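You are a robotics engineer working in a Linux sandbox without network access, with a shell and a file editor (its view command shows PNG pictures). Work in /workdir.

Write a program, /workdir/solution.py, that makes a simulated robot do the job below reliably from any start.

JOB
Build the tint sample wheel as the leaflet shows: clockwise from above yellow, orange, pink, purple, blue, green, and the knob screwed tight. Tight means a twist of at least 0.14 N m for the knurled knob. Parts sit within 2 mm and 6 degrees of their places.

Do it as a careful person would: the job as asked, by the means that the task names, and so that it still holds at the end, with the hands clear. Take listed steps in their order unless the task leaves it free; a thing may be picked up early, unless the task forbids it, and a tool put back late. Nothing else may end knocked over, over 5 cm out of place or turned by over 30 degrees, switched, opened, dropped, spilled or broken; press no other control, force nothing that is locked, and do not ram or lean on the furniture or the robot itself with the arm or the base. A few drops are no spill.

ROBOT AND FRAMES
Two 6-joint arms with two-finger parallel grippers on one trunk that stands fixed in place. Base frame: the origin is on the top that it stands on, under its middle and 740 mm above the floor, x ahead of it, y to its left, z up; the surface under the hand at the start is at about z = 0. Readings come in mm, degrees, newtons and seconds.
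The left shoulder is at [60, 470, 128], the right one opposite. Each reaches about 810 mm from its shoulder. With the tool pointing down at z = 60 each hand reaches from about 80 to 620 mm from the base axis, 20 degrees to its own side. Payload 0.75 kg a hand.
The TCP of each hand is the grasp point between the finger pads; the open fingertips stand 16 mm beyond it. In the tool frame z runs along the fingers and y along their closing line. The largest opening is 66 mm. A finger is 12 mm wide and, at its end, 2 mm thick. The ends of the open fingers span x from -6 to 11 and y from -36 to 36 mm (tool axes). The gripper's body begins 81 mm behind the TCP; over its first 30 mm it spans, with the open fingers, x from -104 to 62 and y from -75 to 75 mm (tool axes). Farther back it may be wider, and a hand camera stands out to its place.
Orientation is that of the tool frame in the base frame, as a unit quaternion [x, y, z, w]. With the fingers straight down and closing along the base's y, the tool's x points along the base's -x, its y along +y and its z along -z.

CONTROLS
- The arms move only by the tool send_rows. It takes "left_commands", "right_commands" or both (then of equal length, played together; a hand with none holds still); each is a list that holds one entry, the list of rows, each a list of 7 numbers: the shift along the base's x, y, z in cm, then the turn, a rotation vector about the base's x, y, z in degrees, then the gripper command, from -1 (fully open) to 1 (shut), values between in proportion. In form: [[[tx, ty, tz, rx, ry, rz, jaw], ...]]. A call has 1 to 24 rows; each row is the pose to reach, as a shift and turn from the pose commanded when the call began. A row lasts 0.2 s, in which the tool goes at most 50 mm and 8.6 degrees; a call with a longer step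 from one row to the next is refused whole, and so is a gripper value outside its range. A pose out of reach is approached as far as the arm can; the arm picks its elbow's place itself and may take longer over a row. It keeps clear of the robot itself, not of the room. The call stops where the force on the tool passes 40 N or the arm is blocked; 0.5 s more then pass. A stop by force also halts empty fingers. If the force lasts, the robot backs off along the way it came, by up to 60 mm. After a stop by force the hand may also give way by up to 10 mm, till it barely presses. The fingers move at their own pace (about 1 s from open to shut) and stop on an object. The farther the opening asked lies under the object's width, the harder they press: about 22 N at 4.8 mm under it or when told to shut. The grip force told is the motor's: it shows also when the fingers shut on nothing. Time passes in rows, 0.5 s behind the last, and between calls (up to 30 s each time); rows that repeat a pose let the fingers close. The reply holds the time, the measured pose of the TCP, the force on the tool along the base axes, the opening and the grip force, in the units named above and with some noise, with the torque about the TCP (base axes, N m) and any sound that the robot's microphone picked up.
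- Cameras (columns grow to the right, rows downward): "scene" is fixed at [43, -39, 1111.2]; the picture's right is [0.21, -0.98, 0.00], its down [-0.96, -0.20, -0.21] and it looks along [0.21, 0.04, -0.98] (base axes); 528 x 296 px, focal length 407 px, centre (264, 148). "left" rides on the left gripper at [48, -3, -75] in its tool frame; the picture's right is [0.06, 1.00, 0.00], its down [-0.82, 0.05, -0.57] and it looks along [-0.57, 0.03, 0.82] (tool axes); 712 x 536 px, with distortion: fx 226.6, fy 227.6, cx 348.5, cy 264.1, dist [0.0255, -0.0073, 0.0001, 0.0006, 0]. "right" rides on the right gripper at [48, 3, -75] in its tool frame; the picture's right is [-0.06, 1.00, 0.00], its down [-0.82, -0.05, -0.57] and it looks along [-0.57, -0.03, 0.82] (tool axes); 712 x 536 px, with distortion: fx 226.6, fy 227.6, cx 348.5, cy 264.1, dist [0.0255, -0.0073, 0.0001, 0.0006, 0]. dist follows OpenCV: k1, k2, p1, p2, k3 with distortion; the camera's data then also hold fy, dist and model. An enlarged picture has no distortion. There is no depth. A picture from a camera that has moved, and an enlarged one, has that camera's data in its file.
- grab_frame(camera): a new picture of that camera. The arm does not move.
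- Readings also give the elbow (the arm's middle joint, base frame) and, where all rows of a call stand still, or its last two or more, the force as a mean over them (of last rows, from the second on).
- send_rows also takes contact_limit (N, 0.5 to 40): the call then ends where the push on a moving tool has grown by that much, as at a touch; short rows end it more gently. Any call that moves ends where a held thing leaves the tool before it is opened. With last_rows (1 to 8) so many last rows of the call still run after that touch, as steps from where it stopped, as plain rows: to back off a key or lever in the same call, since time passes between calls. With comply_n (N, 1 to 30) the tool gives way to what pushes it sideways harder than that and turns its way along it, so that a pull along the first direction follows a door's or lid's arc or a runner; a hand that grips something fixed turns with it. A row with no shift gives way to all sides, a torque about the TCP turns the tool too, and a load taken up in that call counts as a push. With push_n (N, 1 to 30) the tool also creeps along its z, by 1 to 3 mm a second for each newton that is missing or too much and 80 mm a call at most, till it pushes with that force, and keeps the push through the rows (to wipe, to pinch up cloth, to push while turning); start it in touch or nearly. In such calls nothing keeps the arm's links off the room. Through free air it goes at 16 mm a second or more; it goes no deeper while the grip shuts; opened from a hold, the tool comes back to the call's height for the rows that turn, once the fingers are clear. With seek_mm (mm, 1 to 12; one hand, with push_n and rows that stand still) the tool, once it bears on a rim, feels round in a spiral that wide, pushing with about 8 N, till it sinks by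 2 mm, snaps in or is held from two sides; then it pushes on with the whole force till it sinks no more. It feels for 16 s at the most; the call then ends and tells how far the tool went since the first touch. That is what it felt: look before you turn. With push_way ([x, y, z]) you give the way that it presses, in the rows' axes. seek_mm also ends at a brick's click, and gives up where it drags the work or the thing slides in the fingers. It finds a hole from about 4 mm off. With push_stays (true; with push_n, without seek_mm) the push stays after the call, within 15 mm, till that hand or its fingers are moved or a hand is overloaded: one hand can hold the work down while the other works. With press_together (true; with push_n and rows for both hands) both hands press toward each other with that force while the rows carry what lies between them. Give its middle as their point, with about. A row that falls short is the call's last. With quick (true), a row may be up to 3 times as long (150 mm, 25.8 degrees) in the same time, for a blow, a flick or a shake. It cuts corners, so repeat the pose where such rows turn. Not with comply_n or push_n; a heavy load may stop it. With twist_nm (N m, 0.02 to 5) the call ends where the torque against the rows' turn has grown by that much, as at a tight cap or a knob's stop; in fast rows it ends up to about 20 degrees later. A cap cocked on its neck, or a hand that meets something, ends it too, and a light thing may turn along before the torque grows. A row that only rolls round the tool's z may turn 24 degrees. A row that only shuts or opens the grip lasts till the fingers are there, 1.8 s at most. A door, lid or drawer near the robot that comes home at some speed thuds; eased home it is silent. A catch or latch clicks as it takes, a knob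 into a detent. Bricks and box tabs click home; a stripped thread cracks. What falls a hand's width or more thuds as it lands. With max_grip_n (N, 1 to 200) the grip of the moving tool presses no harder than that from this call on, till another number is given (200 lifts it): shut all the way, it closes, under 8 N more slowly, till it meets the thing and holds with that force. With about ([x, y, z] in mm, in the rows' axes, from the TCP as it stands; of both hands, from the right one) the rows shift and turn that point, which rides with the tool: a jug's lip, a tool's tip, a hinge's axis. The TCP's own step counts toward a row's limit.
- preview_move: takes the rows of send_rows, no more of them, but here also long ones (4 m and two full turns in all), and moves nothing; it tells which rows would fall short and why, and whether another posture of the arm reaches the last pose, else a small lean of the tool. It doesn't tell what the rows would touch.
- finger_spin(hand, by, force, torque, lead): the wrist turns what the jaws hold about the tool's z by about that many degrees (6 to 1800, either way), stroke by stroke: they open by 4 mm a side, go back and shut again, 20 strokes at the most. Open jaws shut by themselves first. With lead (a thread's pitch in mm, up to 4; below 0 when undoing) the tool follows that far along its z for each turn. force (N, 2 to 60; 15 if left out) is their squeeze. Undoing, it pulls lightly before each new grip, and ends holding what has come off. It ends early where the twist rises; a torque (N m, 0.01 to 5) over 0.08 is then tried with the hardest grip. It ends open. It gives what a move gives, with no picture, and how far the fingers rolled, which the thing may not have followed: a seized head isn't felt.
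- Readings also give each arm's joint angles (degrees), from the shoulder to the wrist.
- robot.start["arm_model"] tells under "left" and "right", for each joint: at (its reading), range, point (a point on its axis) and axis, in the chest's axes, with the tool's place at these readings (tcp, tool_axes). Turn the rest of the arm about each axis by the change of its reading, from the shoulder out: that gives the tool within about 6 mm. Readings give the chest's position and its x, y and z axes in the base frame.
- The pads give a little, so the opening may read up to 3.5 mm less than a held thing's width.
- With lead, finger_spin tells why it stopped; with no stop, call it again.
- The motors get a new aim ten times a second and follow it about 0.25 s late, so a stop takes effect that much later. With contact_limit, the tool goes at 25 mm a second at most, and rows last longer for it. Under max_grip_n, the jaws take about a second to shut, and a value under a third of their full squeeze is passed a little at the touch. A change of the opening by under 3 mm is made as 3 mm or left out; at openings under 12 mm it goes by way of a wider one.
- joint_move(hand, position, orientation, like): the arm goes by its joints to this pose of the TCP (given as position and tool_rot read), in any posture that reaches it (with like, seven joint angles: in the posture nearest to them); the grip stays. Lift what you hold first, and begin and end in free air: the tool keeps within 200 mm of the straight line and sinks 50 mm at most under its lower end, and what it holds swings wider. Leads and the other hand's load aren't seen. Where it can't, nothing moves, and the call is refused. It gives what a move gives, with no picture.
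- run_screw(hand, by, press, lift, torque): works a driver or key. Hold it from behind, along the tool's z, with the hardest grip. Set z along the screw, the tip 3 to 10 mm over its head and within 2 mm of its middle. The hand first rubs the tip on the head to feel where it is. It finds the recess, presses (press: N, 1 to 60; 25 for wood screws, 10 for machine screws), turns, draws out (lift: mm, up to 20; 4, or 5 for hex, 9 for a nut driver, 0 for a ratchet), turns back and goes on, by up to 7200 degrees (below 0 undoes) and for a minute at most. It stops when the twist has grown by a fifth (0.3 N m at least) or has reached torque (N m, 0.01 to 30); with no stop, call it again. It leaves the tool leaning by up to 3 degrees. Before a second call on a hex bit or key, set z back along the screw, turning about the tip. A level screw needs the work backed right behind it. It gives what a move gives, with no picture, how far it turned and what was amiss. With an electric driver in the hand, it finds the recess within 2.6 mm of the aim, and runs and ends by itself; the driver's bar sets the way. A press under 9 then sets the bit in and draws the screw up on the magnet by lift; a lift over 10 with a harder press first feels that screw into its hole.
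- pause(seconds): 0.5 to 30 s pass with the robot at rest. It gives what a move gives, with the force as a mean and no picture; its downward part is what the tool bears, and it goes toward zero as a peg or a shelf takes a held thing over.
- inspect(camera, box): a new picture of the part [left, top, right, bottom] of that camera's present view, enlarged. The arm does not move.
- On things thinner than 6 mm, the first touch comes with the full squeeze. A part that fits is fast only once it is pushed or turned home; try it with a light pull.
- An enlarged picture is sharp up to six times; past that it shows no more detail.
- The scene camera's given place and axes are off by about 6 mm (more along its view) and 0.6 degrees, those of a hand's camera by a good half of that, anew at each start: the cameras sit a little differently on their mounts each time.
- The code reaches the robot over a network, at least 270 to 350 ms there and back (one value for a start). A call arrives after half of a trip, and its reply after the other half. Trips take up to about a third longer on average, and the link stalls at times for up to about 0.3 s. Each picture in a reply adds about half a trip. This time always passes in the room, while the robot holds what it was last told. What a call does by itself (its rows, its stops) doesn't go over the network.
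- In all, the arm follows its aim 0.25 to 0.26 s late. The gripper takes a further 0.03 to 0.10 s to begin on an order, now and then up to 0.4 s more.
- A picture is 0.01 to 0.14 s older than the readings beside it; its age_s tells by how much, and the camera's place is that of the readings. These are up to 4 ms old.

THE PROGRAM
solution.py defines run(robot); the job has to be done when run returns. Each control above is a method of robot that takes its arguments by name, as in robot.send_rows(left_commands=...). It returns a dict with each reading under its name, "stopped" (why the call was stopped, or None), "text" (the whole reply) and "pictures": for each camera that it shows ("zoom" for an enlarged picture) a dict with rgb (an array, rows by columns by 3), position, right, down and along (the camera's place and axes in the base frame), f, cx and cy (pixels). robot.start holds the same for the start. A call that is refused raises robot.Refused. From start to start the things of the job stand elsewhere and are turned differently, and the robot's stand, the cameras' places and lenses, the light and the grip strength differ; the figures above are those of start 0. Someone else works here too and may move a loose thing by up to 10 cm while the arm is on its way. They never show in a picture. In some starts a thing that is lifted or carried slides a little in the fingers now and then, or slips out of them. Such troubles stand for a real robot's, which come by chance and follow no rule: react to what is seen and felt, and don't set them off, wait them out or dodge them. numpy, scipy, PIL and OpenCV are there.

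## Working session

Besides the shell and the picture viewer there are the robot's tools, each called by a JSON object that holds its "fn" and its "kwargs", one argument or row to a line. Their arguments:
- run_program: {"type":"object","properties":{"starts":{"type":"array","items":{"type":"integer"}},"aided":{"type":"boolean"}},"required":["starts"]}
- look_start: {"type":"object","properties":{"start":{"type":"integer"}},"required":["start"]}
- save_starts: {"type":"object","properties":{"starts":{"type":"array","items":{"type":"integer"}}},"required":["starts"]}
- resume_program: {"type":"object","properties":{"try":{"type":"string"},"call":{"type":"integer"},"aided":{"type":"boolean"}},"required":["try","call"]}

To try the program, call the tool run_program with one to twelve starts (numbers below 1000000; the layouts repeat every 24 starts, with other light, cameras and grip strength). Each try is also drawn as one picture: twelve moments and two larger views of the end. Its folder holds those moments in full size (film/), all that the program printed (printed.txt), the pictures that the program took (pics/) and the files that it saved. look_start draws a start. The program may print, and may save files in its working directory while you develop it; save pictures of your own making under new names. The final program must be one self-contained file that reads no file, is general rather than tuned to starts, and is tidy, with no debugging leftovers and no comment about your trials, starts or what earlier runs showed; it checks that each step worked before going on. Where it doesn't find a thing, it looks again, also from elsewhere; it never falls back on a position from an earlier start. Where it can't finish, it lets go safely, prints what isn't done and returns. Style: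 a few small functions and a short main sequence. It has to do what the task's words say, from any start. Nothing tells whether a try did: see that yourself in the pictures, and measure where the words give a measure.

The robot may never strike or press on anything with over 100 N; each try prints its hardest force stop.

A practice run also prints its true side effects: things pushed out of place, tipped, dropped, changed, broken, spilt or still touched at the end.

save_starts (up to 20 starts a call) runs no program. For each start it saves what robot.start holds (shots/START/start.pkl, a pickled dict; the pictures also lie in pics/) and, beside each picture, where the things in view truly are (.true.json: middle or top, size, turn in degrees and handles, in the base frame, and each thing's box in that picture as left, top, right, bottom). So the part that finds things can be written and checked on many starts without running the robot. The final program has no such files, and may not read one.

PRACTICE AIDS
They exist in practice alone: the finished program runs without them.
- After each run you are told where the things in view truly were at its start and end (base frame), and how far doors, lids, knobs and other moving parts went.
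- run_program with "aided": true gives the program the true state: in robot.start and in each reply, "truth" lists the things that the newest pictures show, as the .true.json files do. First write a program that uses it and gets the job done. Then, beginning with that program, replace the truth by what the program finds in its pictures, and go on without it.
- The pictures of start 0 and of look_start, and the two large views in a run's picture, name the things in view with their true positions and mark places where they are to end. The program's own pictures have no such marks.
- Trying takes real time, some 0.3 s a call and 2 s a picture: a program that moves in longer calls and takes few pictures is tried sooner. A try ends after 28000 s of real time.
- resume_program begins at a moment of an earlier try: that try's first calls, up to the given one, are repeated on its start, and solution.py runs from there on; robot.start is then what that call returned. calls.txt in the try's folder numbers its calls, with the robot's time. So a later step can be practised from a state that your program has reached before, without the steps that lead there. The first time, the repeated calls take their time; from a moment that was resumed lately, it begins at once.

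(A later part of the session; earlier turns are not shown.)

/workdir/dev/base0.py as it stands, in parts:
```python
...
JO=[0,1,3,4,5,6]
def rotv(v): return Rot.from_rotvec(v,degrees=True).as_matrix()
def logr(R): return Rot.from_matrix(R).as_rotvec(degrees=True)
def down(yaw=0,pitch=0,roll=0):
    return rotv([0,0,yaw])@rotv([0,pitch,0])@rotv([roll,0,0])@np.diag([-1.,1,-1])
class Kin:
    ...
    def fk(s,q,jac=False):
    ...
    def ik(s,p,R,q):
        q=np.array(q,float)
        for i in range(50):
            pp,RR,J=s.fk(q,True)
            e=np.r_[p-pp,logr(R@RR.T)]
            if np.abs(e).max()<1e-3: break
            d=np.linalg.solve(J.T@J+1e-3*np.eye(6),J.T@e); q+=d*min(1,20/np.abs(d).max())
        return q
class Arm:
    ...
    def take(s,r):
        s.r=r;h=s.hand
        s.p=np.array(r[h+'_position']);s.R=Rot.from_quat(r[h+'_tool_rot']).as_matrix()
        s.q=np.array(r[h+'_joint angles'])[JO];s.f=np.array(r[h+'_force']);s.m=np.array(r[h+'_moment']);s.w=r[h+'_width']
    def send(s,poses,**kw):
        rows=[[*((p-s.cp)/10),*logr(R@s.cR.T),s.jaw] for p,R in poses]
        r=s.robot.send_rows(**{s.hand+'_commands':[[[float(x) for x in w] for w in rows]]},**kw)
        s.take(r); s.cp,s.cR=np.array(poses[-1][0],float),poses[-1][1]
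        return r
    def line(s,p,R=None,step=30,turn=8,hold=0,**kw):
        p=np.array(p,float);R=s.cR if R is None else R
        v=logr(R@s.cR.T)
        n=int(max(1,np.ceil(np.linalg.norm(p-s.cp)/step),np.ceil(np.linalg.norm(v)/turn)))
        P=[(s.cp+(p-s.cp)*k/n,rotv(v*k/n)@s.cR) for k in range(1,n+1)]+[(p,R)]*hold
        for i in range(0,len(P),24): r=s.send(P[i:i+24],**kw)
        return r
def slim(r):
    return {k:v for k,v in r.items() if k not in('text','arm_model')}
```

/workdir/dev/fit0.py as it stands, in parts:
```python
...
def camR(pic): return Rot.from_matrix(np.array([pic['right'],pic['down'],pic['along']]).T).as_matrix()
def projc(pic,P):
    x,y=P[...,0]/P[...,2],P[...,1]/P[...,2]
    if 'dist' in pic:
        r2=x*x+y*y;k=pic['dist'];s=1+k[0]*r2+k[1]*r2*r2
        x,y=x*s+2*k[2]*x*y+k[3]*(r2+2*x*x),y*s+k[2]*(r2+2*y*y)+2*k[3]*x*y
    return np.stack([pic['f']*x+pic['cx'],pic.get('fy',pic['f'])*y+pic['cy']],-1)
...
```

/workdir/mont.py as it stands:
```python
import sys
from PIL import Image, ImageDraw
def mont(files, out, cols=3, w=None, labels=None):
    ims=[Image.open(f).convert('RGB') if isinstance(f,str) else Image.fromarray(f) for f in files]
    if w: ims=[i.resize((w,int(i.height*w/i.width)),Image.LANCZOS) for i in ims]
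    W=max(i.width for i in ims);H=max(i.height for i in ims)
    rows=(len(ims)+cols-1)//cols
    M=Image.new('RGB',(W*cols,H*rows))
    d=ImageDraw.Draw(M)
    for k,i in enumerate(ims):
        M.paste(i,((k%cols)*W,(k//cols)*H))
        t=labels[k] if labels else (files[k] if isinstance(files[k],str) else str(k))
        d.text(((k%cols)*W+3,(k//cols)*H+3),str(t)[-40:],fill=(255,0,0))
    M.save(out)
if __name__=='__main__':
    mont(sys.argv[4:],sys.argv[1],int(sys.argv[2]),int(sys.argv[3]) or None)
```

```bash
cd /workdir; echo $PYTHONPATH; PYTHONPATH=$PYTHONPATH:. python3 /tmp/t.py
```

```text
start 0
0 [31.  6. 98. -0. 76. 31.] base [-2.33  1.76  0.43] tool [ 2.33  1.77 -0.44] dp [-0.14 -0.76 -6.79] g [63.92 18.87] 0.12
1 [ 31.   8. 104.  -0.  67.  31.] base [-2.26  1.63  0.81] tool [ 2.25  1.63 -0.83] dp [-0.21 -0.31 -6.91] g [64.07 18.96] 0.14
2 [ 41.  -9. 115.  -0.  74.  41.] base [-2.07  2.08  0.6 ] tool [ 2.06  2.09 -0.59] dp [-1.25 -1.58 -6.87] g [64.11 18.89] 0.12
3 [ 53.   4. 100.  -1.  76.  53.] base [-1.87  2.5   0.47] tool [ 1.87  2.51 -0.45] dp [-0.36  0.28 -6.11] g [64.06 18.85] 0.1
4 [47. 24. 72. -1. 84. 47.] base [-2.12  2.37  0.07] tool [ 2.12  2.37 -0.04] dp [ 1.12  1.17 -5.74] g [64.02 18.93] 0.13
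5 [ 47.  24.  72.   0.  85. -13.] base [-1.93  2.66  0.03] tool [ 3.27 -0.35 -0.  ] dp [-0.14  0.16 -5.33] g [64.13 18.98] 0.13
6 [ 17.  -1. 107.  -0.  74.  16.] base [-2.45  1.2   0.55] tool [ 2.46  1.17 -0.54] dp [-0.2  -2.06 -6.77] g [64.12 18.91] 0.13
7 [31.  6. 98. -1. 77. 76.] base [-2.49  1.65  0.39] tool [ 0.58  2.94 -0.34] dp [-0.2   0.67 -6.68] g [63.98 18.96] 0.14
8 [ 31.   6.  97.  -1.  78. 121.] base [-2.53  1.56  0.41] tool [-1.55  2.54 -0.32] dp [-0.6   2.06 -6.71] g [63.99 18.95] 0.12
9 [31.  6. 98. -1. 76. 32.] base [-2.38  1.79  0.45] tool [ 2.37  1.81 -0.43] dp [-0.19 -0.39 -6.91] g [63.99 18.91] 0.11
10 [ 31.   6.  98.   0.  76. -15.] base [-2.24  1.7   0.44] tool [ 2.79 -0.39 -0.42] dp [-1.41 -1.66 -6.58] g [63.96 18.91] 0.15
11 [ 30.   6.  98.   1.  77. -60.] base [-2.06  1.68  0.41] tool [ 1.69 -2.06 -0.38] dp [-2.34 -1.57 -6.2 ] g [64.1  18.96] 0.13
12 [31.  6. 98. -1. 76. 31.] base [-2.26  1.92  0.47] tool [ 2.28  1.91 -0.43] dp [ 0.31 -0.89 -7.08] g [63.84 18.77] 0.15
13 [ 40.  -7. 119. -27.  48.  55.] base [-1.22  1.91  1.02] tool [ 0.56  1.93 -1.47] dp [ 2.07  3.35 -9.  ] g [64.05 18.95] 0.09
14 [ 25.  24.  77.  12. 107.  25.] base [-3.37  1.53  0.48] tool [3.16 1.51 1.3 ] dp [-1.3  -0.73 -4.38] g [63.94 18.92] 0.13
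15 [ 42.  19.  86. -22.  97.  43.] base [-2.04  2.85  0.73] tool [2.07 2.8  0.84] dp [-1.97  4.38 -9.66] g [64.01 18.96] 0.12
16 [ 16.   1. 110.  31.  64.   4.] base [-2.49  0.44  0.85] tool [ 2.49 -0.02 -0.95] dp [ 3.97 -3.08 -1.55] g [64.03 18.96] 0.12
17 [31.  6. 98. -0. 76. 31.] base [-2.31  1.73  0.42] tool [ 2.31  1.74 -0.4 ] dp [-0.36 -0.97 -6.67] g [63.99 18.92] 0.12
18 [31.  5. 80. -0. 96. 31.] base [-2.4   1.74 -0.39] tool [2.39 1.74 0.44] dp [-0.09 -0.63 -6.03] g [64.09 19.01] 0.1
19 [ 57. -22. 126.  -1.  76.  57.] base [-1.49  2.66  0.55] tool [ 1.48  2.67 -0.53] dp [-2.84 -1.66 -6.59] g [64.11 18.67] 0.1
20 [31.  6. 98. -1. 76. 32.] base [-2.29  1.87  0.43] tool [ 2.29  1.87 -0.41] dp [ 0.   -0.71 -6.74] g [63.98 18.89] 0.11
start 2
0 [42.  6. 98.  0. 77. 42.] base [-1.52  1.55 -0.31] tool [1.51 1.55 0.32] dp [-2.75 -1.43  2.34] g [63.98 18.91] 0.13
1 [ 42.   7. 104.   0.  68.  41.] base [-1.4   1.48 -0.07] tool [1.4  1.48 0.04] dp [-2.72 -1.53  2.15] g [64.1  18.97] 0.13
2 [ 54.  -7. 112.   0.  75.  53.] base [-1.2   2.03 -0.22] tool [1.21 2.03 0.21] dp [-3.51 -0.84  3.03] g [64.01 18.74] 0.11
3 [62.  8. 94.  0. 78. 62.] base [-1.17  2.08 -0.34] tool [1.18 2.07 0.33] dp [-4.36  0.45  3.37] g [64.13 18.87] 0.12
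4 [55. 28. 65.  0. 87. 55.] base [-1.47  1.75 -0.73] tool [1.46 1.75 0.73] dp [-4.17  0.21  3.44] g [64.13 18.95] 0.12
5 [54. 28. 64.  1. 88. -6.] base [-1.53  2.07 -0.83] tool [ 2.55 -0.27  0.86] dp [-2.64  1.51  3.25] g [64.12 18.93] 0.11
6 [ 28.  -5. 110.   1.  75.  27.] base [-1.57  1.07 -0.27] tool [1.57 1.06 0.26] dp [-2.23 -2.4   2.71] g [64.16 18.93] 0.11
7 [42.  4. 99. -0. 77. 87.] base [-1.57  1.73 -0.32] tool [-0.11  2.34  0.31] dp [-2.14 -2.37  2.42] g [63.97 18.92] 0.11
8 [ 42.   5.  98.  -1.  78. 132.] base [-1.66  1.71 -0.34] tool [-1.69  1.67  0.37] dp [-1.51 -2.63  2.28] g [63.97 18.92] 0.12
9 [42.  5. 98.  1. 77. 42.] base [-1.59  1.52 -0.36] tool [1.58 1.53 0.35] dp [-3.21 -1.19  2.51] g [64.04 18.98] 0.14
10 [41.  5. 98.  2. 78. -4.] base [-1.53  1.4  -0.34] tool [ 2.07 -0.08  0.36] dp [-2.81 -0.38  2.01] g [63.98 18.87] 0.15
11 [ 41.   6.  97.   1.  79. -49.] base [-1.67  1.22 -0.28] tool [ 1.21 -1.66  0.35] dp [-2.19  0.26  2.26] g [64.05 18.92] 0.12
12 [41.  6. 98.  0. 77. 41.] base [-1.64  1.58 -0.32] tool [1.64 1.58 0.33] dp [-2.86 -1.05  2.47] g [64.02 18.99] 0.14
13 [ 54.  -5. 116. -29.  54.  67.] base [-0.56  1.59  0.26] tool [ 0.37  1.58 -0.52] dp [-5.03  1.22 -2.21] g [64.08 18.98] 0.1
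14 [ 33.  21.  81.  17. 104.  34.] base [-2.29  1.17 -0.33] tool [1.81 1.19 1.42] dp [ 0.33 -1.82  4.53] g [63.94 18.88] 0.11
15 [ 51.  20.  82. -18. 101.  50.] base [-1.45  2.29 -0.3 ] tool [1.46 1.84 1.38] dp [-4.38 -1.58 -0.48] g [64.03 18.95] 0.13
16 [ 28.  -3. 114.  32.  59.  14.] base [-1.58  0.53  0.09] tool [ 1.58  0.43 -0.34] dp [ 0.11 -0.09  4.61] g [64.06 18.93] 0.14
17 [41.  4. 98.  1. 77. 41.] base [-1.47  1.53 -0.35] tool [1.47 1.53 0.33] dp [-3.17 -1.71  2.18] g [63.97 18.89] 0.14
18 [41.  4. 80.  1. 96. 41.] base [-1.55  1.61 -1.01] tool [1.54 1.62 1.01] dp [-2.8  -0.83  2.86] g [64.08 19.  ] 0.11
19 [ 72. -16. 121.  -0.  75.  72.] base [-0.68  2.27 -0.26] tool [0.68 2.27 0.24] dp [-4.85  0.65  3.09] g [63.95 18.43] 0.12
20 [42.  4. 99.  0. 77. 42.] base [-1.53  1.59 -0.33] tool [1.53 1.59 0.32] dp [-2.94 -1.42  2.33] g [64.01 18.91] 0.14
start 11
0 [ 38.   1. 105.  -1.  75.  38.] base [-0.5   2.71  3.34] tool [ 0.48  2.75 -3.31] dp [ 2.4   2.32 -2.95] g [63.91 18.8 ] 0.13
1 [ 38.   4. 110.  -1.  66.  38.] base [-0.44  2.56  3.56] tool [ 0.39  2.57 -3.56] dp [ 2.25  2.69 -2.98] g [64.05 18.96] 0.15
2 [ 51. -12. 118.  -1.  74.  51.] base [-0.02  2.92  3.4 ] tool [-0.02  2.95 -3.37] dp [ 2.54  2.53 -2.82] g [64.08 18.68] 0.16
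3 [ 61.   3. 102.  -1.  76.  61.] base [0.12 2.89 3.43] tool [-0.16  2.95 -3.38] dp [ 4.22  4.11 -1.91] g [64.   18.69] 0.12
4 [53. 21. 76. -1. 83. 54.] base [-0.27  2.74  3.09] tool [ 0.23  2.8  -3.04] dp [ 4.67  5.   -1.75] g [63.95 18.86] 0.17
5 [53. 21. 76.  0. 83. -7.] base [0.06 3.14 3.02] tool [ 2.7   1.62 -3.01] dp [ 5.41  2.   -1.51] g [64.08 18.96] 0.14
6 [ 24.  -8. 114.  -0.  74.  23.] base [-0.77  2.41  3.32] tool [ 0.8   2.43 -3.3 ] dp [ 1.45  0.1  -2.49] g [64.14 18.9 ] 0.12
7 [ 38.   1. 104.  -1.  76.  84.] base [-0.87  2.58  3.31] tool [-1.26  2.51 -3.24] dp [ 0.65  3.96 -2.8 ] g [63.99 18.92] 0.13
8 [ 38.   2. 104.  -1.  77. 128.] base [-0.95  2.44  3.31] tool [-2.53  1.02 -3.22] dp [-1.02  3.69 -2.59] g [63.94 18.88] 0.14
9 [ 38.   2. 104.  -0.  76.  39.] base [-0.5   2.71  3.28] tool [ 0.49  2.75 -3.25] dp [ 2.55  2.38 -3.04] g [63.86 18.79] 0.12
10 [ 38.   1. 104.   0.  75.  -7.] base [-0.34  2.31  3.31] tool [ 1.88  1.39 -3.31] dp [ 1.97  0.54 -2.76] g [64.01 18.9 ] 0.13
11 [ 38.   1. 104.   1.  76. -52.] base [-0.33  2.16  3.24] tool [ 2.15 -0.38 -3.24] dp [ 1.05 -0.88 -2.71] g [63.99 18.83] 0.16
12 [ 38.   1. 104.  -0.  76.  38.] base [-0.5   2.67  3.33] tool [ 0.53  2.72 -3.28] dp [ 2.32  2.45 -2.9 ] g [63.92 18.81] 0.12
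13 [ 51. -10. 122. -30.  53.  66.] base [-0.85  2.25  4.08] tool [-1.31  2.3  -3.92] dp [ 4.32  6.72 -5.81] g [63.9  18.82] 0.16
14 [ 30.  17.  87.  14. 102.  30.] base [-0.09  2.26  2.58] tool [ 1.34  2.3  -2.17] dp [ 2.23  1.32 -0.37] g [63.86 18.7 ] 0.09
15 [ 49.  16.  90. -20.  98.  50.] base [-0.18  1.67  3.57] tool [ 0.21  3.25 -2.22] dp [ 1.8  4.8 -2.4] g [63.97 18.93] 0.13
16 [ 24.  -6. 118.  31.  60.  10.] base [-1.17  3.17  2.58] tool [ 1.17  1.53 -3.79] dp [ 4.24 -0.73 -1.05] g [63.98 18.83] 0.14
17 [ 38.   0. 105.  -1.  75.  38.] base [-0.48  2.6   3.3 ] tool [ 0.48  2.65 -3.26] dp [ 1.98  2.33 -2.91] g [63.98 18.88] 0.14
18 [38. -0. 87. -1. 94. 38.] base [-0.64  2.54  2.75] tool [ 0.66  2.61 -2.68] dp [ 1.88  2.9  -2.39] g [64.08 18.94] 0.09
19 [ 70. -22. 126.  -1.  76.  71.] base [0.66 2.74 3.37] tool [-0.7   2.77 -3.34] dp [ 2.74  3.39 -2.3 ] g [64.02 18.5 ] 0.11
20 [ 39.   0. 105.  -1.  75.  39.] base [-0.45  2.7   3.31] tool [ 0.43  2.75 -3.27] dp [ 2.16  2.28 -2.78] g [63.98 18.91] 0.12
```

```bash
cd /workdir; sed -i 's/^    print(j,np.array.*$/    OUT.setdefault(s,[]).append((r,pic["position"],Rc,pt,Rt))/; s/^for s in (0,2,11):/OUT={}\nfor s in (0,2,11):/; s/^mont(ims.*/pickle.dump(OUT,open("\/tmp\/poses.pkl","wb"))/' /tmp/t.py; cp /tmp/t.py dev/wheelposes.py; python3 dev/wheelposes.py; cat > /tmp/t.py <<'EOF'
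exec(open('dev/fit0.py').read())
O=pickle.load(open('/tmp/poses.pkl','rb'))
for s,D in O.items():
    k=Kin(pickle.load(open(f'shots/{s}/start.pkl','rb')),'left')
    def res(x,use):
        x=x*use;E=[]
        for r,pc,Rc,pt,Rt in D:
            q=np.array(r['left_joint angles'])[JO]
            p0,R0,J=k.fk(q,True)
            g=J[2,:]*180/np.pi/300   # lever for vertical load
            p1,R1=k.fk(q+x[:6]+x[18:24]*g)
            pl=R0.T@(pc-p0);Rl=R0.T@Rc
            p=p1+R1@(pl+x[6:9]);R=R1@rotv(x[9:12])@Rl
            B=rotv(x[15:18]);o=np.array([60,470,0])
            p=B@(p-o)+o+x[12:15];R=B@R
            E.append(np.r_[p-pt,3*logr(R@Rt.T)])
        return np.array(E)
    for nm,use in [('off',np.r_[np.ones(6),np.zeros(18)]),('off+mount',np.r_[np.ones(12),np.zeros(12)]),('off+mount+shift',np.r_[np.ones(15),np.zeros(9)]),('+tilt',np.r_[np.ones(18),np.zeros(6)]),('grav',np.r_[np.ones(15),np.zeros(3),np.ones(6)]),('all',np.ones(24))]:
        o=least_squares(lambda x:np.r_[res(x,use).ravel(),x*.15],np.zeros(24))
        E=res(o.x,use);E[:,3:]/=3
        print(s,nm,E.std(0),'\n    ',o.x[:6],o.x[6:12],o.x[12:18],o.x[18:])
EOF
python3 /tmp/t.py
```

```text
start 0
start 2
start 11
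0 off [1.19 1.32 0.72 0.15 0.13 0.17] 
     [-1.42  0.45  0.68  2.97 -0.79 -1.7 ] [0. 0. 0. 0. 0. 0.] [0. 0. 0. 0. 0. 0.] [0. 0. 0. 0. 0. 0.]
0 off+mount [0.28 0.34 0.41 0.11 0.09 0.04] 
     [-1.38 -0.09  0.34  2.82 -0.01 -0.54] [-1.7   0.14  5.42  0.12  0.2   1.08] [0. 0. 0. 0. 0. 0.] [0. 0. 0. 0. 0. 0.]
0 off+mount+shift [0.26 0.32 0.38 0.11 0.09 0.04] 
     [-1.29 -0.2   0.31  2.84  0.14 -0.64] [-1.64 -0.06  4.94  0.11  0.19  0.89] [ 0.7   0.32 -1.43  0.    0.    0.  ] [0. 0. 0. 0. 0. 0.]
0 +tilt [0.28 0.3  0.25 0.08 0.08 0.04] 
     [-0.64 -0.6   0.19  2.68  0.22 -0.52] [-1.61 -0.04  4.91  0.09  0.14  0.96] [-0.91  0.23 -1.71  0.09  0.48  0.64] [0. 0. 0. 0. 0. 0.]
0 grav [0.26 0.31 0.35 0.11 0.09 0.04] 
     [-1.29  0.01  0.48  2.84  0.12 -0.67] [-1.61 -0.05  4.92  0.12  0.18  0.86] [ 0.67  0.36 -1.22 -0.   -0.   -0.  ] [-0.    0.14  0.18 -0.08 -0.07 -0.  ]
0 all [0.27 0.3  0.23 0.07 0.09 0.04] 
     [-0.64 -0.41  0.2   2.71  0.2  -0.58] [-1.59 -0.03  4.63  0.1   0.15  0.91] [-1.3   0.63 -1.72  0.18  0.55  0.64] [ 0.    0.17  0.06  0.31  0.1  -0.  ]
2 off [1.03 0.87 0.66 0.17 0.14 0.07] 
     [-0.7  -0.27 -0.09  2.25  0.49 -1.51] [0. 0. 0. 0. 0. 0.] [0. 0. 0. 0. 0. 0.] [0. 0. 0. 0. 0. 0.]
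2 off+mount [0.74 0.57 0.51 0.15 0.15 0.06] 
     [-0.8  -0.09  0.2   2.25 -0.07 -1.12] [ 1.24  0.23 -2.79 -0.1   0.09  0.51] [0. 0. 0. 0. 0. 0.] [0. 0. 0. 0. 0. 0.]
2 off+mount+shift [0.46 0.38 0.48 0.14 0.11 0.04] 
     [-0.32 -0.1  -0.01  2.33  0.11 -0.82] [ 1.49 -0.22 -3.34 -0.16  0.05  0.34] [ 2.43  2.89 -1.75  0.    0.    0.  ] [0. 0. 0. 0. 0. 0.]
2 +tilt [0.44 0.32 0.31 0.09 0.11 0.05] 
     [-0.15 -0.56 -0.16  2.1   0.22 -0.62] [ 1.55 -0.15 -3.39 -0.17 -0.02  0.48] [ 0.22  3.02 -2.05  0.19  0.6   0.15] [0. 0. 0. 0. 0. 0.]
2 grav [0.46 0.37 0.46 0.12 0.12 0.04] 
     [-0.32  0.2  -0.06  2.33  0.08 -0.84] [ 1.5  -0.21 -2.84 -0.13  0.04  0.33] [ 2.26  3.06 -0.85  0.    0.   -0.  ] [ 0.    0.17 -0.03 -0.43 -0.26 -0.  ]
2 all [0.44 0.31 0.31 0.07 0.11 0.04] 
     [-0.15 -0.25 -0.46  2.11  0.18 -0.71] [ 1.52 -0.17 -3.19 -0.15 -0.02  0.4 ] [-0.29  3.65 -1.37  0.28  0.64  0.15] [ 0.    0.21 -0.22  0.07 -0.01 -0.  ]
11 off [1.34 1.82 1.19 0.24 0.22 0.07] 
     [-1.67  1.12 -0.87  2.07  1.39  1.13] [0. 0. 0. 0. 0. 0.] [0. 0. 0. 0. 0. 0.] [0. 0. 0. 0. 0. 0.]
11 off+mount [0.83 0.82 0.89 0.14 0.18 0.08] 
     [-1.32  0.57 -0.73  2.01  1.48  0.96] [-3.34  0.12  2.54 -0.14  0.4  -0.55] [0. 0. 0. 0. 0. 0.] [0. 0. 0. 0. 0. 0.]
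11 off+mount+shift [0.47 0.31 0.49 0.14 0.17 0.06] 
     [-1.19 -0.26  0.27  2.05  1.36  0.87] [-2.72  0.19  1.41 -0.14  0.35 -0.75] [ 4.74 -2.61 -1.31  0.    0.    0.  ] [0. 0. 0. 0. 0. 0.]
11 +tilt [0.46 0.24 0.31 0.08 0.15 0.06] 
     [-0.59 -0.92  0.05  1.89  1.53  1.  ] [-2.67  0.22  1.29 -0.13  0.27 -0.67] [ 2.28 -1.89 -1.9   0.36  0.73  0.59] [0. 0. 0. 0. 0. 0.]
11 grav [0.45 0.3  0.46 0.13 0.17 0.07] 
     [-1.18 -0.13  0.56  2.05  1.38  0.85] [-2.66  0.22  1.84 -0.11  0.32 -0.77] [ 4.88 -2.69 -0.76  0.   -0.    0.  ] [-0.    0.1   0.29 -0.55 -0.63 -0.01]
11 all [0.46 0.25 0.28 0.06 0.15 0.06] 
     [-0.59 -0.66  0.08  1.91  1.51  0.95] [-2.65  0.26  1.4  -0.11  0.27 -0.7 ] [ 2.04 -1.5  -1.5   0.43  0.75  0.59] [ 0.    0.2   0.07  0.06 -0.31 -0.01]
```

```bash
cd /workdir; cat > dev/e3.py <<'EOF'
def run(robot):
    a=Arm(robot,'right');D=[]
    def log(tag):
        D.append((tag,a.r['t'],a.cp.copy(),a.cR.copy(),a.p,a.R,a.q,a.f,a.m,a.w))
    a.line([350,-60,140],down(),hold=3);log('arr')
    q0=a.kin.ik(a.cp,a.cR,a.q)
    def goq(qs): a.send([a.kin.fk(q) for q in qs])
    for j,amp in enumerate([2,2.5,2.5,4,4,4]):
        for u in list(np.linspace(0,1,6)[1:])+list(np.linspace(1,-1,11)[1:])+list(np.linspace(-1,0,6)[1:]):
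            q=q0.copy();q[j]+=amp*u;goq([q]);log(('j',j))
    amp=np.array([1.2,1.5,1.5,2,2,2])
    rng=np.random.default_rng(0)
    for per in (1,2,3):
      for t in range(4):
        goq([q0+rng.normal(size=6)*1.5]*3);log('rand')
        n=24//per
        goq([q0+amp*(-1)**k*(1-(k+1)/n) for k in range(n) for _ in range(per)]);log(('dither',per))
    for k in range(5):
        a.take(robot.pause(seconds=3));log('pause')
    pickle.dump((D,a.kin.__dict__),open('d.pkl','wb'))
EOF
cat dev/base0.py dev/e3.py > solution.py
cat > /tmp/t.py <<'EOF'
import pickle,numpy as np,cv2
from mont import mont
ims=[]
for h in ('left','right'):
  for s in range(6):
    st=pickle.load(open(f'shots/{s}/start.pkl','rb'))
    im=cv2.resize(st['pictures'][h]['rgb'][200:280,240:460],None,fx=2.5,fy=2.5,interpolation=cv2.INTER_CUBIC)
    for x in range(0,550,50): im[:,x]=(255,0,0)
    for y in range(0,200,50): im[y]=(255,0,0)
    ims.append(im)
mont(ims,'/tmp/a.png',3)
EOF
python3 /tmp/t.py
```

```text
(no output)
```

{"fn": "run_program", "kwargs": {
  "starts": [0]
}}

```text
start 0: the program crashed; ended at 130 s after 123 calls; force stops 0; side effects: none; picture: runs/006_start0/film.png
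truly, at the start (base frame, mm): spacer sleeve middle [212.0, 130.0, 11.0], turned -64.0 degrees; lens wheel middle [389.0, 275.0, 27.0], turned -87.0 degrees; yellow sample lens middle [319.0, -337.0, 21.0], turned 28.0 degrees; orange sample lens middle [247.0, -226.0, 21.0], turned -56.0 degrees; pink sample lens middle [339.0, -403.0, 21.0], turned -90.0 degrees; purple sample lens middle [215.0, -446.0, 11.0], turned 19.0 degrees; blue sample lens middle [339.0, -247.0, 21.0], turned -90.0 degrees; green sample lens middle [202.0, -327.0, 9.0], turned 89.0 degrees; keeper disc middle [429.0, -257.0, 20.0], turned -90.0 degrees; nylon washer middle [429.0, -350.0, 22.0], turned -90.0 degrees; knurled knob middle [460.0, -393.0, 20.0], turned -22.0 degrees; right tint wheel parts board middle [359.0, -325.0, 12.0], turned -90.0 degrees; left tint wheel parts board middle [372.0, 256.0, 12.0], turned -87.0 degrees
truly, at the end (base frame, mm): spacer sleeve middle [212.0, 130.0, 11.0], turned -64.0 degrees; lens wheel middle [389.0, 275.0, 27.0], turned -87.0 degrees; yellow sample lens middle [319.0, -337.0, 21.0], turned 28.0 degrees; orange sample lens middle [247.0, -226.0, 21.0], turned -56.0 degrees; pink sample lens middle [339.0, -403.0, 21.0], turned -90.0 degrees; blue sample lens middle [339.0, -247.0, 21.0], turned -90.0 degrees; green sample lens middle [202.0, -327.0, 9.0], turned 89.0 degrees; keeper disc middle [429.0, -257.0, 20.0], turned -90.0 degrees; nylon washer middle [429.0, -350.0, 22.0], turned -90.0 degrees; knurled knob middle [460.0, -393.0, 20.0], turned -22.0 degrees; wheel foot middle [359.0, -45.0, 45.0], turned -90.0 degrees; tint wheel leaflet middle [617.0, -124.0, 133.0], turned -88.0 degrees; right tint wheel parts board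 middle [359.0, -325.0, 12.0], turned -90.0 degrees; left tint wheel parts board middle [372.0, 256.0, 12.0], turned -87.0 degrees
Traceback (most recent call last):
  File "solution.py", line 70, in run
    goq([q0+amp*(-1)**k*(1-(k+1)/n) for k in range(n) for _ in range(per)]);log(('dither',per))
    ~~~^^^^^^^^^^^^^^^^^^^^^^^^^^^^^^^^^^^^^^^^^^^^^^^^^^^^^^^^^^^^^^^^^^^^
  File "solution.py", line 60, in goq
    def goq(qs): a.send([a.kin.fk(q) for q in qs])
                 ~~~~~~^^^^^^^^^^^^^^^^^^^^^^^^^^^
  File "solution.py", line 42, in send
    r=s.robot.send_rows(**{s.hand+'_commands':[[[float(x) for x in w] for w in rows]]},**kw)
Refused: row 2 steps farther than a row can; nothing moved
```

View /tmp/a.png

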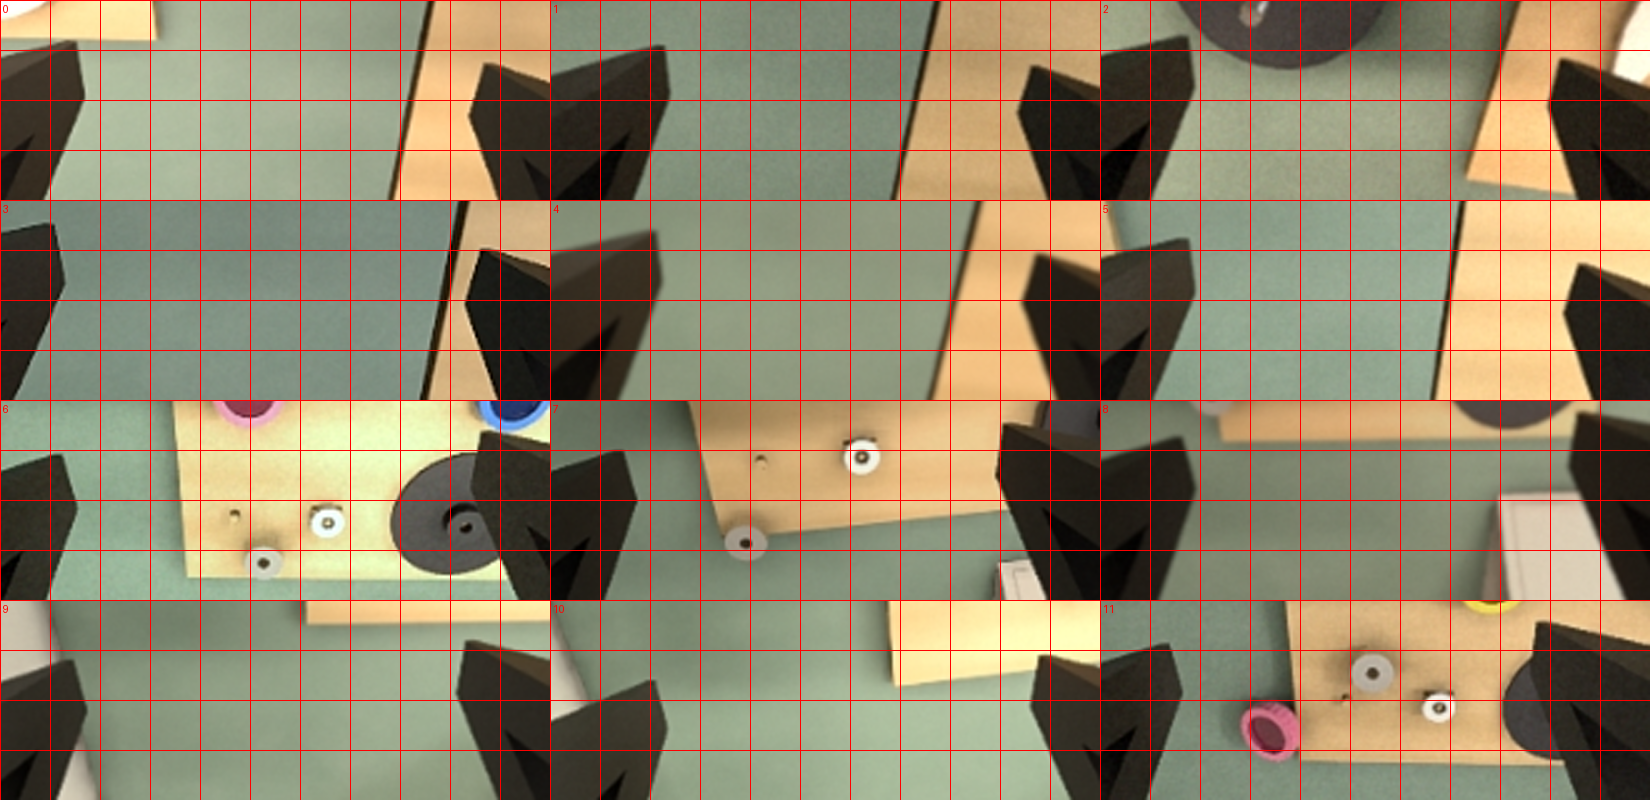

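```bash
cd /workdir; cat > /tmp/t.py <<'EOF'
exec(open('dev/fit0.py').read())
import glob
D,kd=pickle.load(open(sorted(glob.glob('runs/*/d.pkl'))[-1],'rb'))
k=Kin.__new__(Kin);k.__dict__=kd
q0=k.ik(D[0][2],D[0][3],D[0][6]);print(q0)
last=None;A=[]
for tag,t,cp,cR,p,R,q,f,m,w in D:
    qc=k.ik(cp,cR,q);qm=k.ik(p,R,q);J=k.fk(q,True)[2]
    tau=(J[:3].T@f)*180/np.pi/1000+J[3:].T@m
    A.append((qc-qm,tau))
    if tag[0]=='j':
        j=tag[1]
        if tag!=last: print('\njoint',j)
        print(f'{qc[j]-q0[j]:.2f}/{qm[j]-q0[j]:.2f}',end='  ')
    elif tag!='rand': print('\n',tag,p-cp,qm-qc,end='')
    last=tag
A=np.array(A)
for j in range(6): print(j,np.polyfit(A[:,0,j],A[:,1,j],1)*57.3,np.corrcoef(A[:,0,j],A[:,1,j])[0,1])
EOF
python3 /tmp/t.py
```

```text
Traceback (most recent call last):
  File "/tmp/t.py", line 3, in <module>
    D,kd=pickle.load(open(sorted(glob.glob('runs/*/d.pkl'))[-1],'rb'))
    ^^^^
ValueError: too many values to unpack (expected 2)
```

```bash
cd /workdir; sed -i 's/amp=np.array(\[1.2,1.5,1.5,2,2,2\])/amp=np.array([1.0,1.2,-1.2,1.5,1.5,1.5])/; s/goq(\[q0+rng.normal(size=6)\*1.5\]\*3)/a.line(*a.kin.fk(q0+rng.normal(size=6)*1.5),hold=2);a.line(*a.kin.fk(q0),hold=2)/' dev/e3.py; cat dev/base0.py dev/e3.py > solution.py
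```

```text
(no output)
```

{"fn": "run_program", "kwargs": {
  "starts": [0],
  "aided": true
}}

```text
start 0: the program ran to its end; ended at 251 s after 162 calls; force stops 0; side effects: none; picture: runs/007_start0/film.png
truly, at the start (base frame, mm): spacer sleeve middle [212.0, 130.0, 11.0], turned -64.0 degrees; lens wheel middle [389.0, 275.0, 27.0], turned -87.0 degrees; yellow sample lens middle [319.0, -337.0, 21.0], turned 28.0 degrees; orange sample lens middle [247.0, -226.0, 21.0], turned -56.0 degrees; pink sample lens middle [339.0, -403.0, 21.0], turned -90.0 degrees; purple sample lens middle [215.0, -446.0, 11.0], turned 19.0 degrees; blue sample lens middle [339.0, -247.0, 21.0], turned -90.0 degrees; green sample lens middle [202.0, -327.0, 9.0], turned 89.0 degrees; keeper disc middle [429.0, -257.0, 20.0], turned -90.0 degrees; nylon washer middle [429.0, -350.0, 22.0], turned -90.0 degrees; knurled knob middle [460.0, -393.0, 20.0], turned -22.0 degrees; right tint wheel parts board middle [359.0, -325.0, 12.0], turned -90.0 degrees; left tint wheel parts board middle [372.0, 256.0, 12.0], turned -87.0 degrees
truly, at the end (base frame, mm): spacer sleeve middle [212.0, 130.0, 11.0], turned -64.0 degrees; lens wheel middle [389.0, 275.0, 27.0], turned -87.0 degrees; yellow sample lens middle [319.0, -337.0, 21.0], turned 28.0 degrees; orange sample lens middle [247.0, -226.0, 21.0], turned -56.0 degrees; pink sample lens middle [339.0, -403.0, 21.0], turned -90.0 degrees; blue sample lens middle [339.0, -247.0, 21.0], turned -90.0 degrees; green sample lens middle [202.0, -327.0, 9.0], turned 89.0 degrees; keeper disc middle [429.0, -257.0, 20.0], turned -90.0 degrees; nylon washer middle [429.0, -350.0, 22.0], turned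 -90.0 degrees; knurled knob middle [460.0, -393.0, 20.0], turned -22.0 degrees; wheel foot middle [359.0, -45.0, 45.0], turned -90.0 degrees; tint wheel leaflet middle [617.0, -124.0, 133.0], turned -88.0 degrees; right tint wheel parts board middle [359.0, -325.0, 12.0], turned -90.0 degrees; left tint wheel parts board middle [372.0, 256.0, 12.0], turned -87.0 degrees
```

```bash
cd /workdir; python3 /tmp/t.py
```

```text
[54.72 30.28 63.03  0.04 86.71 54.67]

 arr [-1.5 -3.3 -5.8] [-0.06 -0.2   1.44 -0.05 -0.58 -0.17]
joint 0
0.40/0.18  0.80/0.78  1.20/1.10  1.60/1.55  2.00/1.84  1.60/1.92  1.20/1.88  0.80/1.42  0.40/0.92  0.00/0.57  -0.40/0.09  -0.80/-0.32  -1.20/-0.69  -1.60/-1.00  -2.00/-1.49  -1.60/-1.49  -1.20/-1.39  -0.80/-0.91  -0.40/-0.53  0.00/-0.08  
joint 1
0.50/0.14  1.00/0.79  1.50/1.39  2.00/1.70  2.50/2.35  2.00/2.46  1.50/2.35  1.00/2.39  0.50/2.12  -0.00/1.20  -0.50/0.94  -1.00/0.67  -1.50/-0.26  -2.00/-0.54  -2.50/-0.96  -2.00/-1.19  -1.50/-1.15  -1.00/-1.08  -0.50/-0.69  -0.00/-0.20  
joint 2
0.50/0.99  1.00/1.49  1.50/2.08  2.00/2.61  2.50/3.13  2.00/3.06  1.50/2.56  1.00/2.31  0.50/1.88  0.00/1.05  -0.50/0.95  -1.00/0.51  -1.50/-0.29  -2.00/-0.76  -2.50/-1.28  -2.00/-1.19  -1.50/-0.65  -1.00/-0.44  -0.50/-0.09  0.00/1.05  
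joint 3
0.80/0.24  1.60/0.84  2.40/1.58  3.20/2.57  4.00/3.33  3.20/2.69  2.40/2.15  1.60/1.20  0.80/0.49  -0.00/-0.24  -0.80/-1.04  -1.60/-1.70  -2.40/-2.57  -3.20/-3.55  -4.00/-4.00  -3.20/-3.65  -2.40/-2.85  -1.60/-2.09  -0.80/-1.42  0.00/-0.62  
joint 4
0.80/0.01  1.60/1.04  2.40/1.76  3.20/2.62  4.00/3.17  3.20/2.78  2.40/2.21  1.60/1.21  0.80/0.58  -0.00/-0.22  -0.80/-0.91  -1.60/-1.68  -2.40/-2.33  -3.20/-3.39  -4.00/-4.20  -3.20/-3.52  -2.40/-2.88  -1.60/-2.13  -0.80/-1.67  -0.00/-0.96  
joint 5
0.80/0.53  1.60/1.34  2.40/2.02  3.20/3.31  4.00/3.98  3.20/4.03  2.40/3.33  1.60/2.17  0.80/1.32  0.00/0.63  -0.80/-0.28  -1.60/-1.10  -2.40/-1.77  -3.20/-2.47  -4.00/-3.27  -3.20/-3.25  -2.40/-2.43  -1.60/-1.79  -0.80/-0.94  -0.00/-0.18  
 ('dither', 1) [-1.5 -1.4 -7.5] [ 0.22  0.32  0.9  -0.43 -0.41  0.37]
 ('dither', 1) [ -0.6  -1.3 -12.8] [ 0.18  0.85  1.03 -0.54 -0.72  0.23]
 ('dither', 1) [ -1.3  -2.  -13. ] [ 0.19  0.76  1.23 -0.51 -0.66  0.46]
 ('dither', 1) [ -1.   -2.  -12.4] [ 0.16  0.78  1.07 -0.51 -0.53  0.2 ]
 ('dither', 2) [ 0.3 -1.1 -8.2] [ 0.21  0.55  0.65 -0.78 -0.49  0.38]
 ('dither', 2) [ -2.2  -2.1 -10.1] [ 0.21  0.53  1.05 -0.35 -0.29  0.35]
 ('dither', 2) [-2.2 -2.6 -9.5] [ 0.15  0.35  1.24 -0.29 -0.39  0.17]
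 ('dither', 2) [-2.4 -0.7 -8.9] [ 0.34  0.49  0.89 -0.4  -0.4   0.48]
 ('dither', 3) [ -2.   -1.5 -10.8] [ 0.32  0.79  0.75 -0.57 -0.13  0.36]
 ('dither', 3) [ -2.7  -2.  -10.9] [ 0.29  0.58  1.13 -0.41 -0.32  0.32]
 ('dither', 3) [-2.3 -1.5 -8.9] [ 0.27  0.48  0.91 -0.38 -0.25  0.29]
 ('dither', 3) [ -1.2  -1.3 -10.3] [ 0.14  0.75  0.72 -0.29 -0.27  0.16]
 pause [-1.  -1.2 -9.9] [ 0.13  0.79  0.58 -0.29 -0.17  0.15]
 pause [-1.1 -1.1 -9.4] [ 0.18  0.73  0.58 -0.38 -0.18  0.21]
 pause [-1.1 -1.  -9.1] [ 0.19  0.74  0.5  -0.38 -0.11  0.21]
 pause [-1.  -1.  -8.9] [ 0.15  0.68  0.58 -0.31 -0.21  0.17]
 pause [-0.7 -0.8 -8.7] [ 0.14  0.75  0.41 -0.31 -0.12  0.16]0 [-37.62  -7.11] -0.39811311288021867
1 [-26.89   6.17] -0.2681135637576897
2 [-138.58 -100.69] -0.43880235423393155
3 [-7.85  1.95] -0.1642698213752548
4 [-104.36   58.01] -0.4277189085792245
5 [-7.82 -3.03] -0.5196080469169909
```

```bash
cd /workdir; cat > dev/e4.py <<'EOF'
def proj(pic,P):
    P=np.atleast_2d(P)-pic['position']
    x,y,z=P@pic['right'],P@pic['down'],P@pic['along']
    return np.c_[pic['f']*x/z+pic['cx'],pic.get('fy',pic['f'])*y/z+pic['cy']]
def boxof(pic,P,m):
    u=proj(pic,P);H,W=pic['rgb'].shape[:2]
    return [int(max(0,u[:,0].min()-m)),int(max(0,u[:,1].min()-m)),int(min(W,u[:,0].max()+m)),int(min(H,u[:,1].max()+m))]
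def run(robot):
    A={'left':Arm(robot,'left'),'right':Arm(robot,'right')}
    F=np.array([359,-45,0.]);D=[];S=[]
    a=A['left'];sc=robot.start['pictures']['scene']
    a.line([330,330,330],down())
    for R in (down(-30,-85),down(-30,-85)@rotv([0,0,90])):
        a.line([450,180,400],R,hold=3)
        z=robot.inspect(camera='scene',box=boxof(sc,[a.p+a.R@[x,y,zz] for x in(-120,80) for y in(-70,70) for zz in(20,-200)],5))['pictures']['zoom']
        S.append((slim(a.r),z))
    a.line([330,400,300],down())
    ring=np.array([F+[55*np.cos(t),55*np.sin(t),z] for t in np.arange(12)*np.pi/6 for z in(0,12)]+[F+[0,0,90]])
    for h,sh in (('left',470),('right',-470)):
        a=A[h];d=F[:2]-[60,sh];az=np.degrees(np.arctan2(d[1],d[0]));u=np.r_[d/np.linalg.norm(d),0];v=np.cross([0,0,1],u)
        b=-20 if h=='left' else 0
        a.line(F-150*u+[0,0,200],down(az,b),hold=2)
        D.append((h,'tips',slim(a.r),robot.inspect(camera=h,box=[240,180,460,280])['pictures']['zoom']))
        for du,dv,z,yaw,pit,rol in [(-30,0,130,0,0,0),(-10,0,120,0,0,0),(-70,0,130,0,0,0),(-20,40,130,0,0,0),(-20,-40,130,0,0,0),(-10,-30,130,60,0,0),(-10,30,130,-60,0,0),(-30,0,190,0,0,0),(-30,0,130,0,-15,0),(-30,0,130,0,0,15),(-30,0,130,0,0,-15),(-100,0,80,0,-20,0),(-30,0,130,0,0,0)]:
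            a.line(F+du*u+dv*v+[0,0,z],down(az,b+pit,rol)@rotv([0,0,-yaw]),hold=2)
            g=robot.grab_frame(camera=h)['pictures'][h]
            D.append((h,'foot',slim(a.r),robot.inspect(camera=h,box=boxof(g,ring,22))['pictures']['zoom']))
        a.line([300,sh*.8,250],down())
    a.jaw=1;a.line(F-70*u+[0,0,130],down(az),hold=5);a.line(F-85*u+[0,0,28],hold=3)
    for k in range(12):
        a.line(a.cp+u*5,hold=1);print(a.p,a.f)
    a.line(a.cp-u*50+[0,0,30]);a.line(a.cp+[0,0,120]);robot.grab_frame(camera='right')
    pickle.dump((D,S),open('d.pkl','wb'))
EOF
cat dev/base0.py dev/e4.py > solution.py
```

```text
(no output)
```

{"fn": "run_program", "kwargs": {
  "starts": [0],
  "aided": true
}}

```text
start 0: the program ran to its end; ended at 136 s after 107 calls; force stops 0; side effects: none; picture: runs/008_start0/film.png
truly, at the start (base frame, mm): spacer sleeve middle [212.0, 130.0, 11.0], turned -64.0 degrees; lens wheel middle [389.0, 275.0, 27.0], turned -87.0 degrees; yellow sample lens middle [319.0, -337.0, 21.0], turned 28.0 degrees; orange sample lens middle [247.0, -226.0, 21.0], turned -56.0 degrees; pink sample lens middle [339.0, -403.0, 21.0], turned -90.0 degrees; purple sample lens middle [215.0, -446.0, 11.0], turned 19.0 degrees; blue sample lens middle [339.0, -247.0, 21.0], turned -90.0 degrees; green sample lens middle [202.0, -327.0, 9.0], turned 89.0 degrees; keeper disc middle [429.0, -257.0, 20.0], turned -90.0 degrees; nylon washer middle [429.0, -350.0, 22.0], turned -90.0 degrees; knurled knob middle [460.0, -393.0, 20.0], turned -22.0 degrees; right tint wheel parts board middle [359.0, -325.0, 12.0], turned -90.0 degrees; left tint wheel parts board middle [372.0, 256.0, 12.0], turned -87.0 degrees
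truly, at the end (base frame, mm): spacer sleeve middle [212.0, 130.0, 11.0], turned -64.0 degrees; lens wheel middle [389.0, 275.0, 27.0], turned -87.0 degrees; orange sample lens middle [247.0, -226.0, 21.0], turned -56.0 degrees; pink sample lens middle [339.0, -403.0, 21.0], turned -90.0 degrees; blue sample lens middle [339.0, -247.0, 21.0], turned -90.0 degrees; green sample lens middle [202.0, -327.0, 9.0], turned 89.0 degrees; keeper disc middle [429.0, -257.0, 20.0], turned -90.0 degrees; nylon washer middle [429.0, -350.0, 22.0], turned -90.0 degrees; knurled knob middle [460.0, -393.0, 20.0], turned -22.0 degrees; wheel foot middle [371.0, -28.0, 45.0], turned -90.0 degrees; right tint wheel parts board middle [359.0, -325.0, 12.0], turned -90.0 degrees; left tint wheel parts board middle [372.0, 256.0, 12.0], turned -87.0 degrees; tint wheel leaflet middle [617.0, -124.0, 133.0], turned -88.0 degrees
[ 310.8 -117.3   24.9] [-4.4 -6.2  0.1]
[ 314.4 -112.2   24.5] [-3.7 -5.8  0.7]
[ 317.1 -108.1   24.8] [-4.3 -6.1  0.7]
[ 319.4 -104.6   24.1] [-3.9 -7.   0.2]
[ 322.5 -100.2   24.3] [-3.9 -6.8  0.9]
[325.2 -96.1  24.7] [-4.1 -6.4  0.1]
[327.2 -93.1  22.8] [-5.  -8.5  0.3]
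[327.3 -93.   22.7] [ -8.8 -14.7   4.9]
[330.5 -88.3  22.9] [ -9.2 -14.1   4. ]
[333.5 -84.4  22.7] [-10.4 -14.7   4.6]
[336.3 -80.2  23. ] [-10.2 -15.4   5.7]
[339.3 -76.2  22.7] [-10.4 -15.3   5.1]
```

```bash
cd /workdir; cat > /tmp/t.py <<'EOF'
exec(open('dev/fit0.py').read())
import glob
from mont import mont
D,S=pickle.load(open(sorted(glob.glob('runs/*/d.pkl'))[-1],'rb'))
ims=[]
for r,z in S:
    p=np.array(r['left_position']);R=Rot.from_quat(r['left_tool_rot']).as_matrix()
    im=cv2.resize(z['rgb'],None,fx=3,fy=3,interpolation=cv2.INTER_CUBIC);im=(255*(im/255.)**.6).astype('u1')
    ax=0 if abs(R[2,1])>.7 else 1
    for a in range(-140,141,20):
        for zz in range(-204,17,20):
            P=np.zeros(3);P[ax]=a;P[2]=zz
            u=projc(z,(p+R@P-z['position'])@camR(z))*3+1
            cv2.circle(im,tuple(int(v) for v in u),2,(255,0,0) if a else (0,255,0),-1)
    ims.append(im);print(ax,im.shape)
mont(ims,'/tmp/a.png',2,900)
mont([d[3]['rgb'] for d in D],'/tmp/b.png',7,250)
EOF
python3 /tmp/t.py
```

```text
1 (888, 1584, 3)
0 (888, 1584, 3)
```

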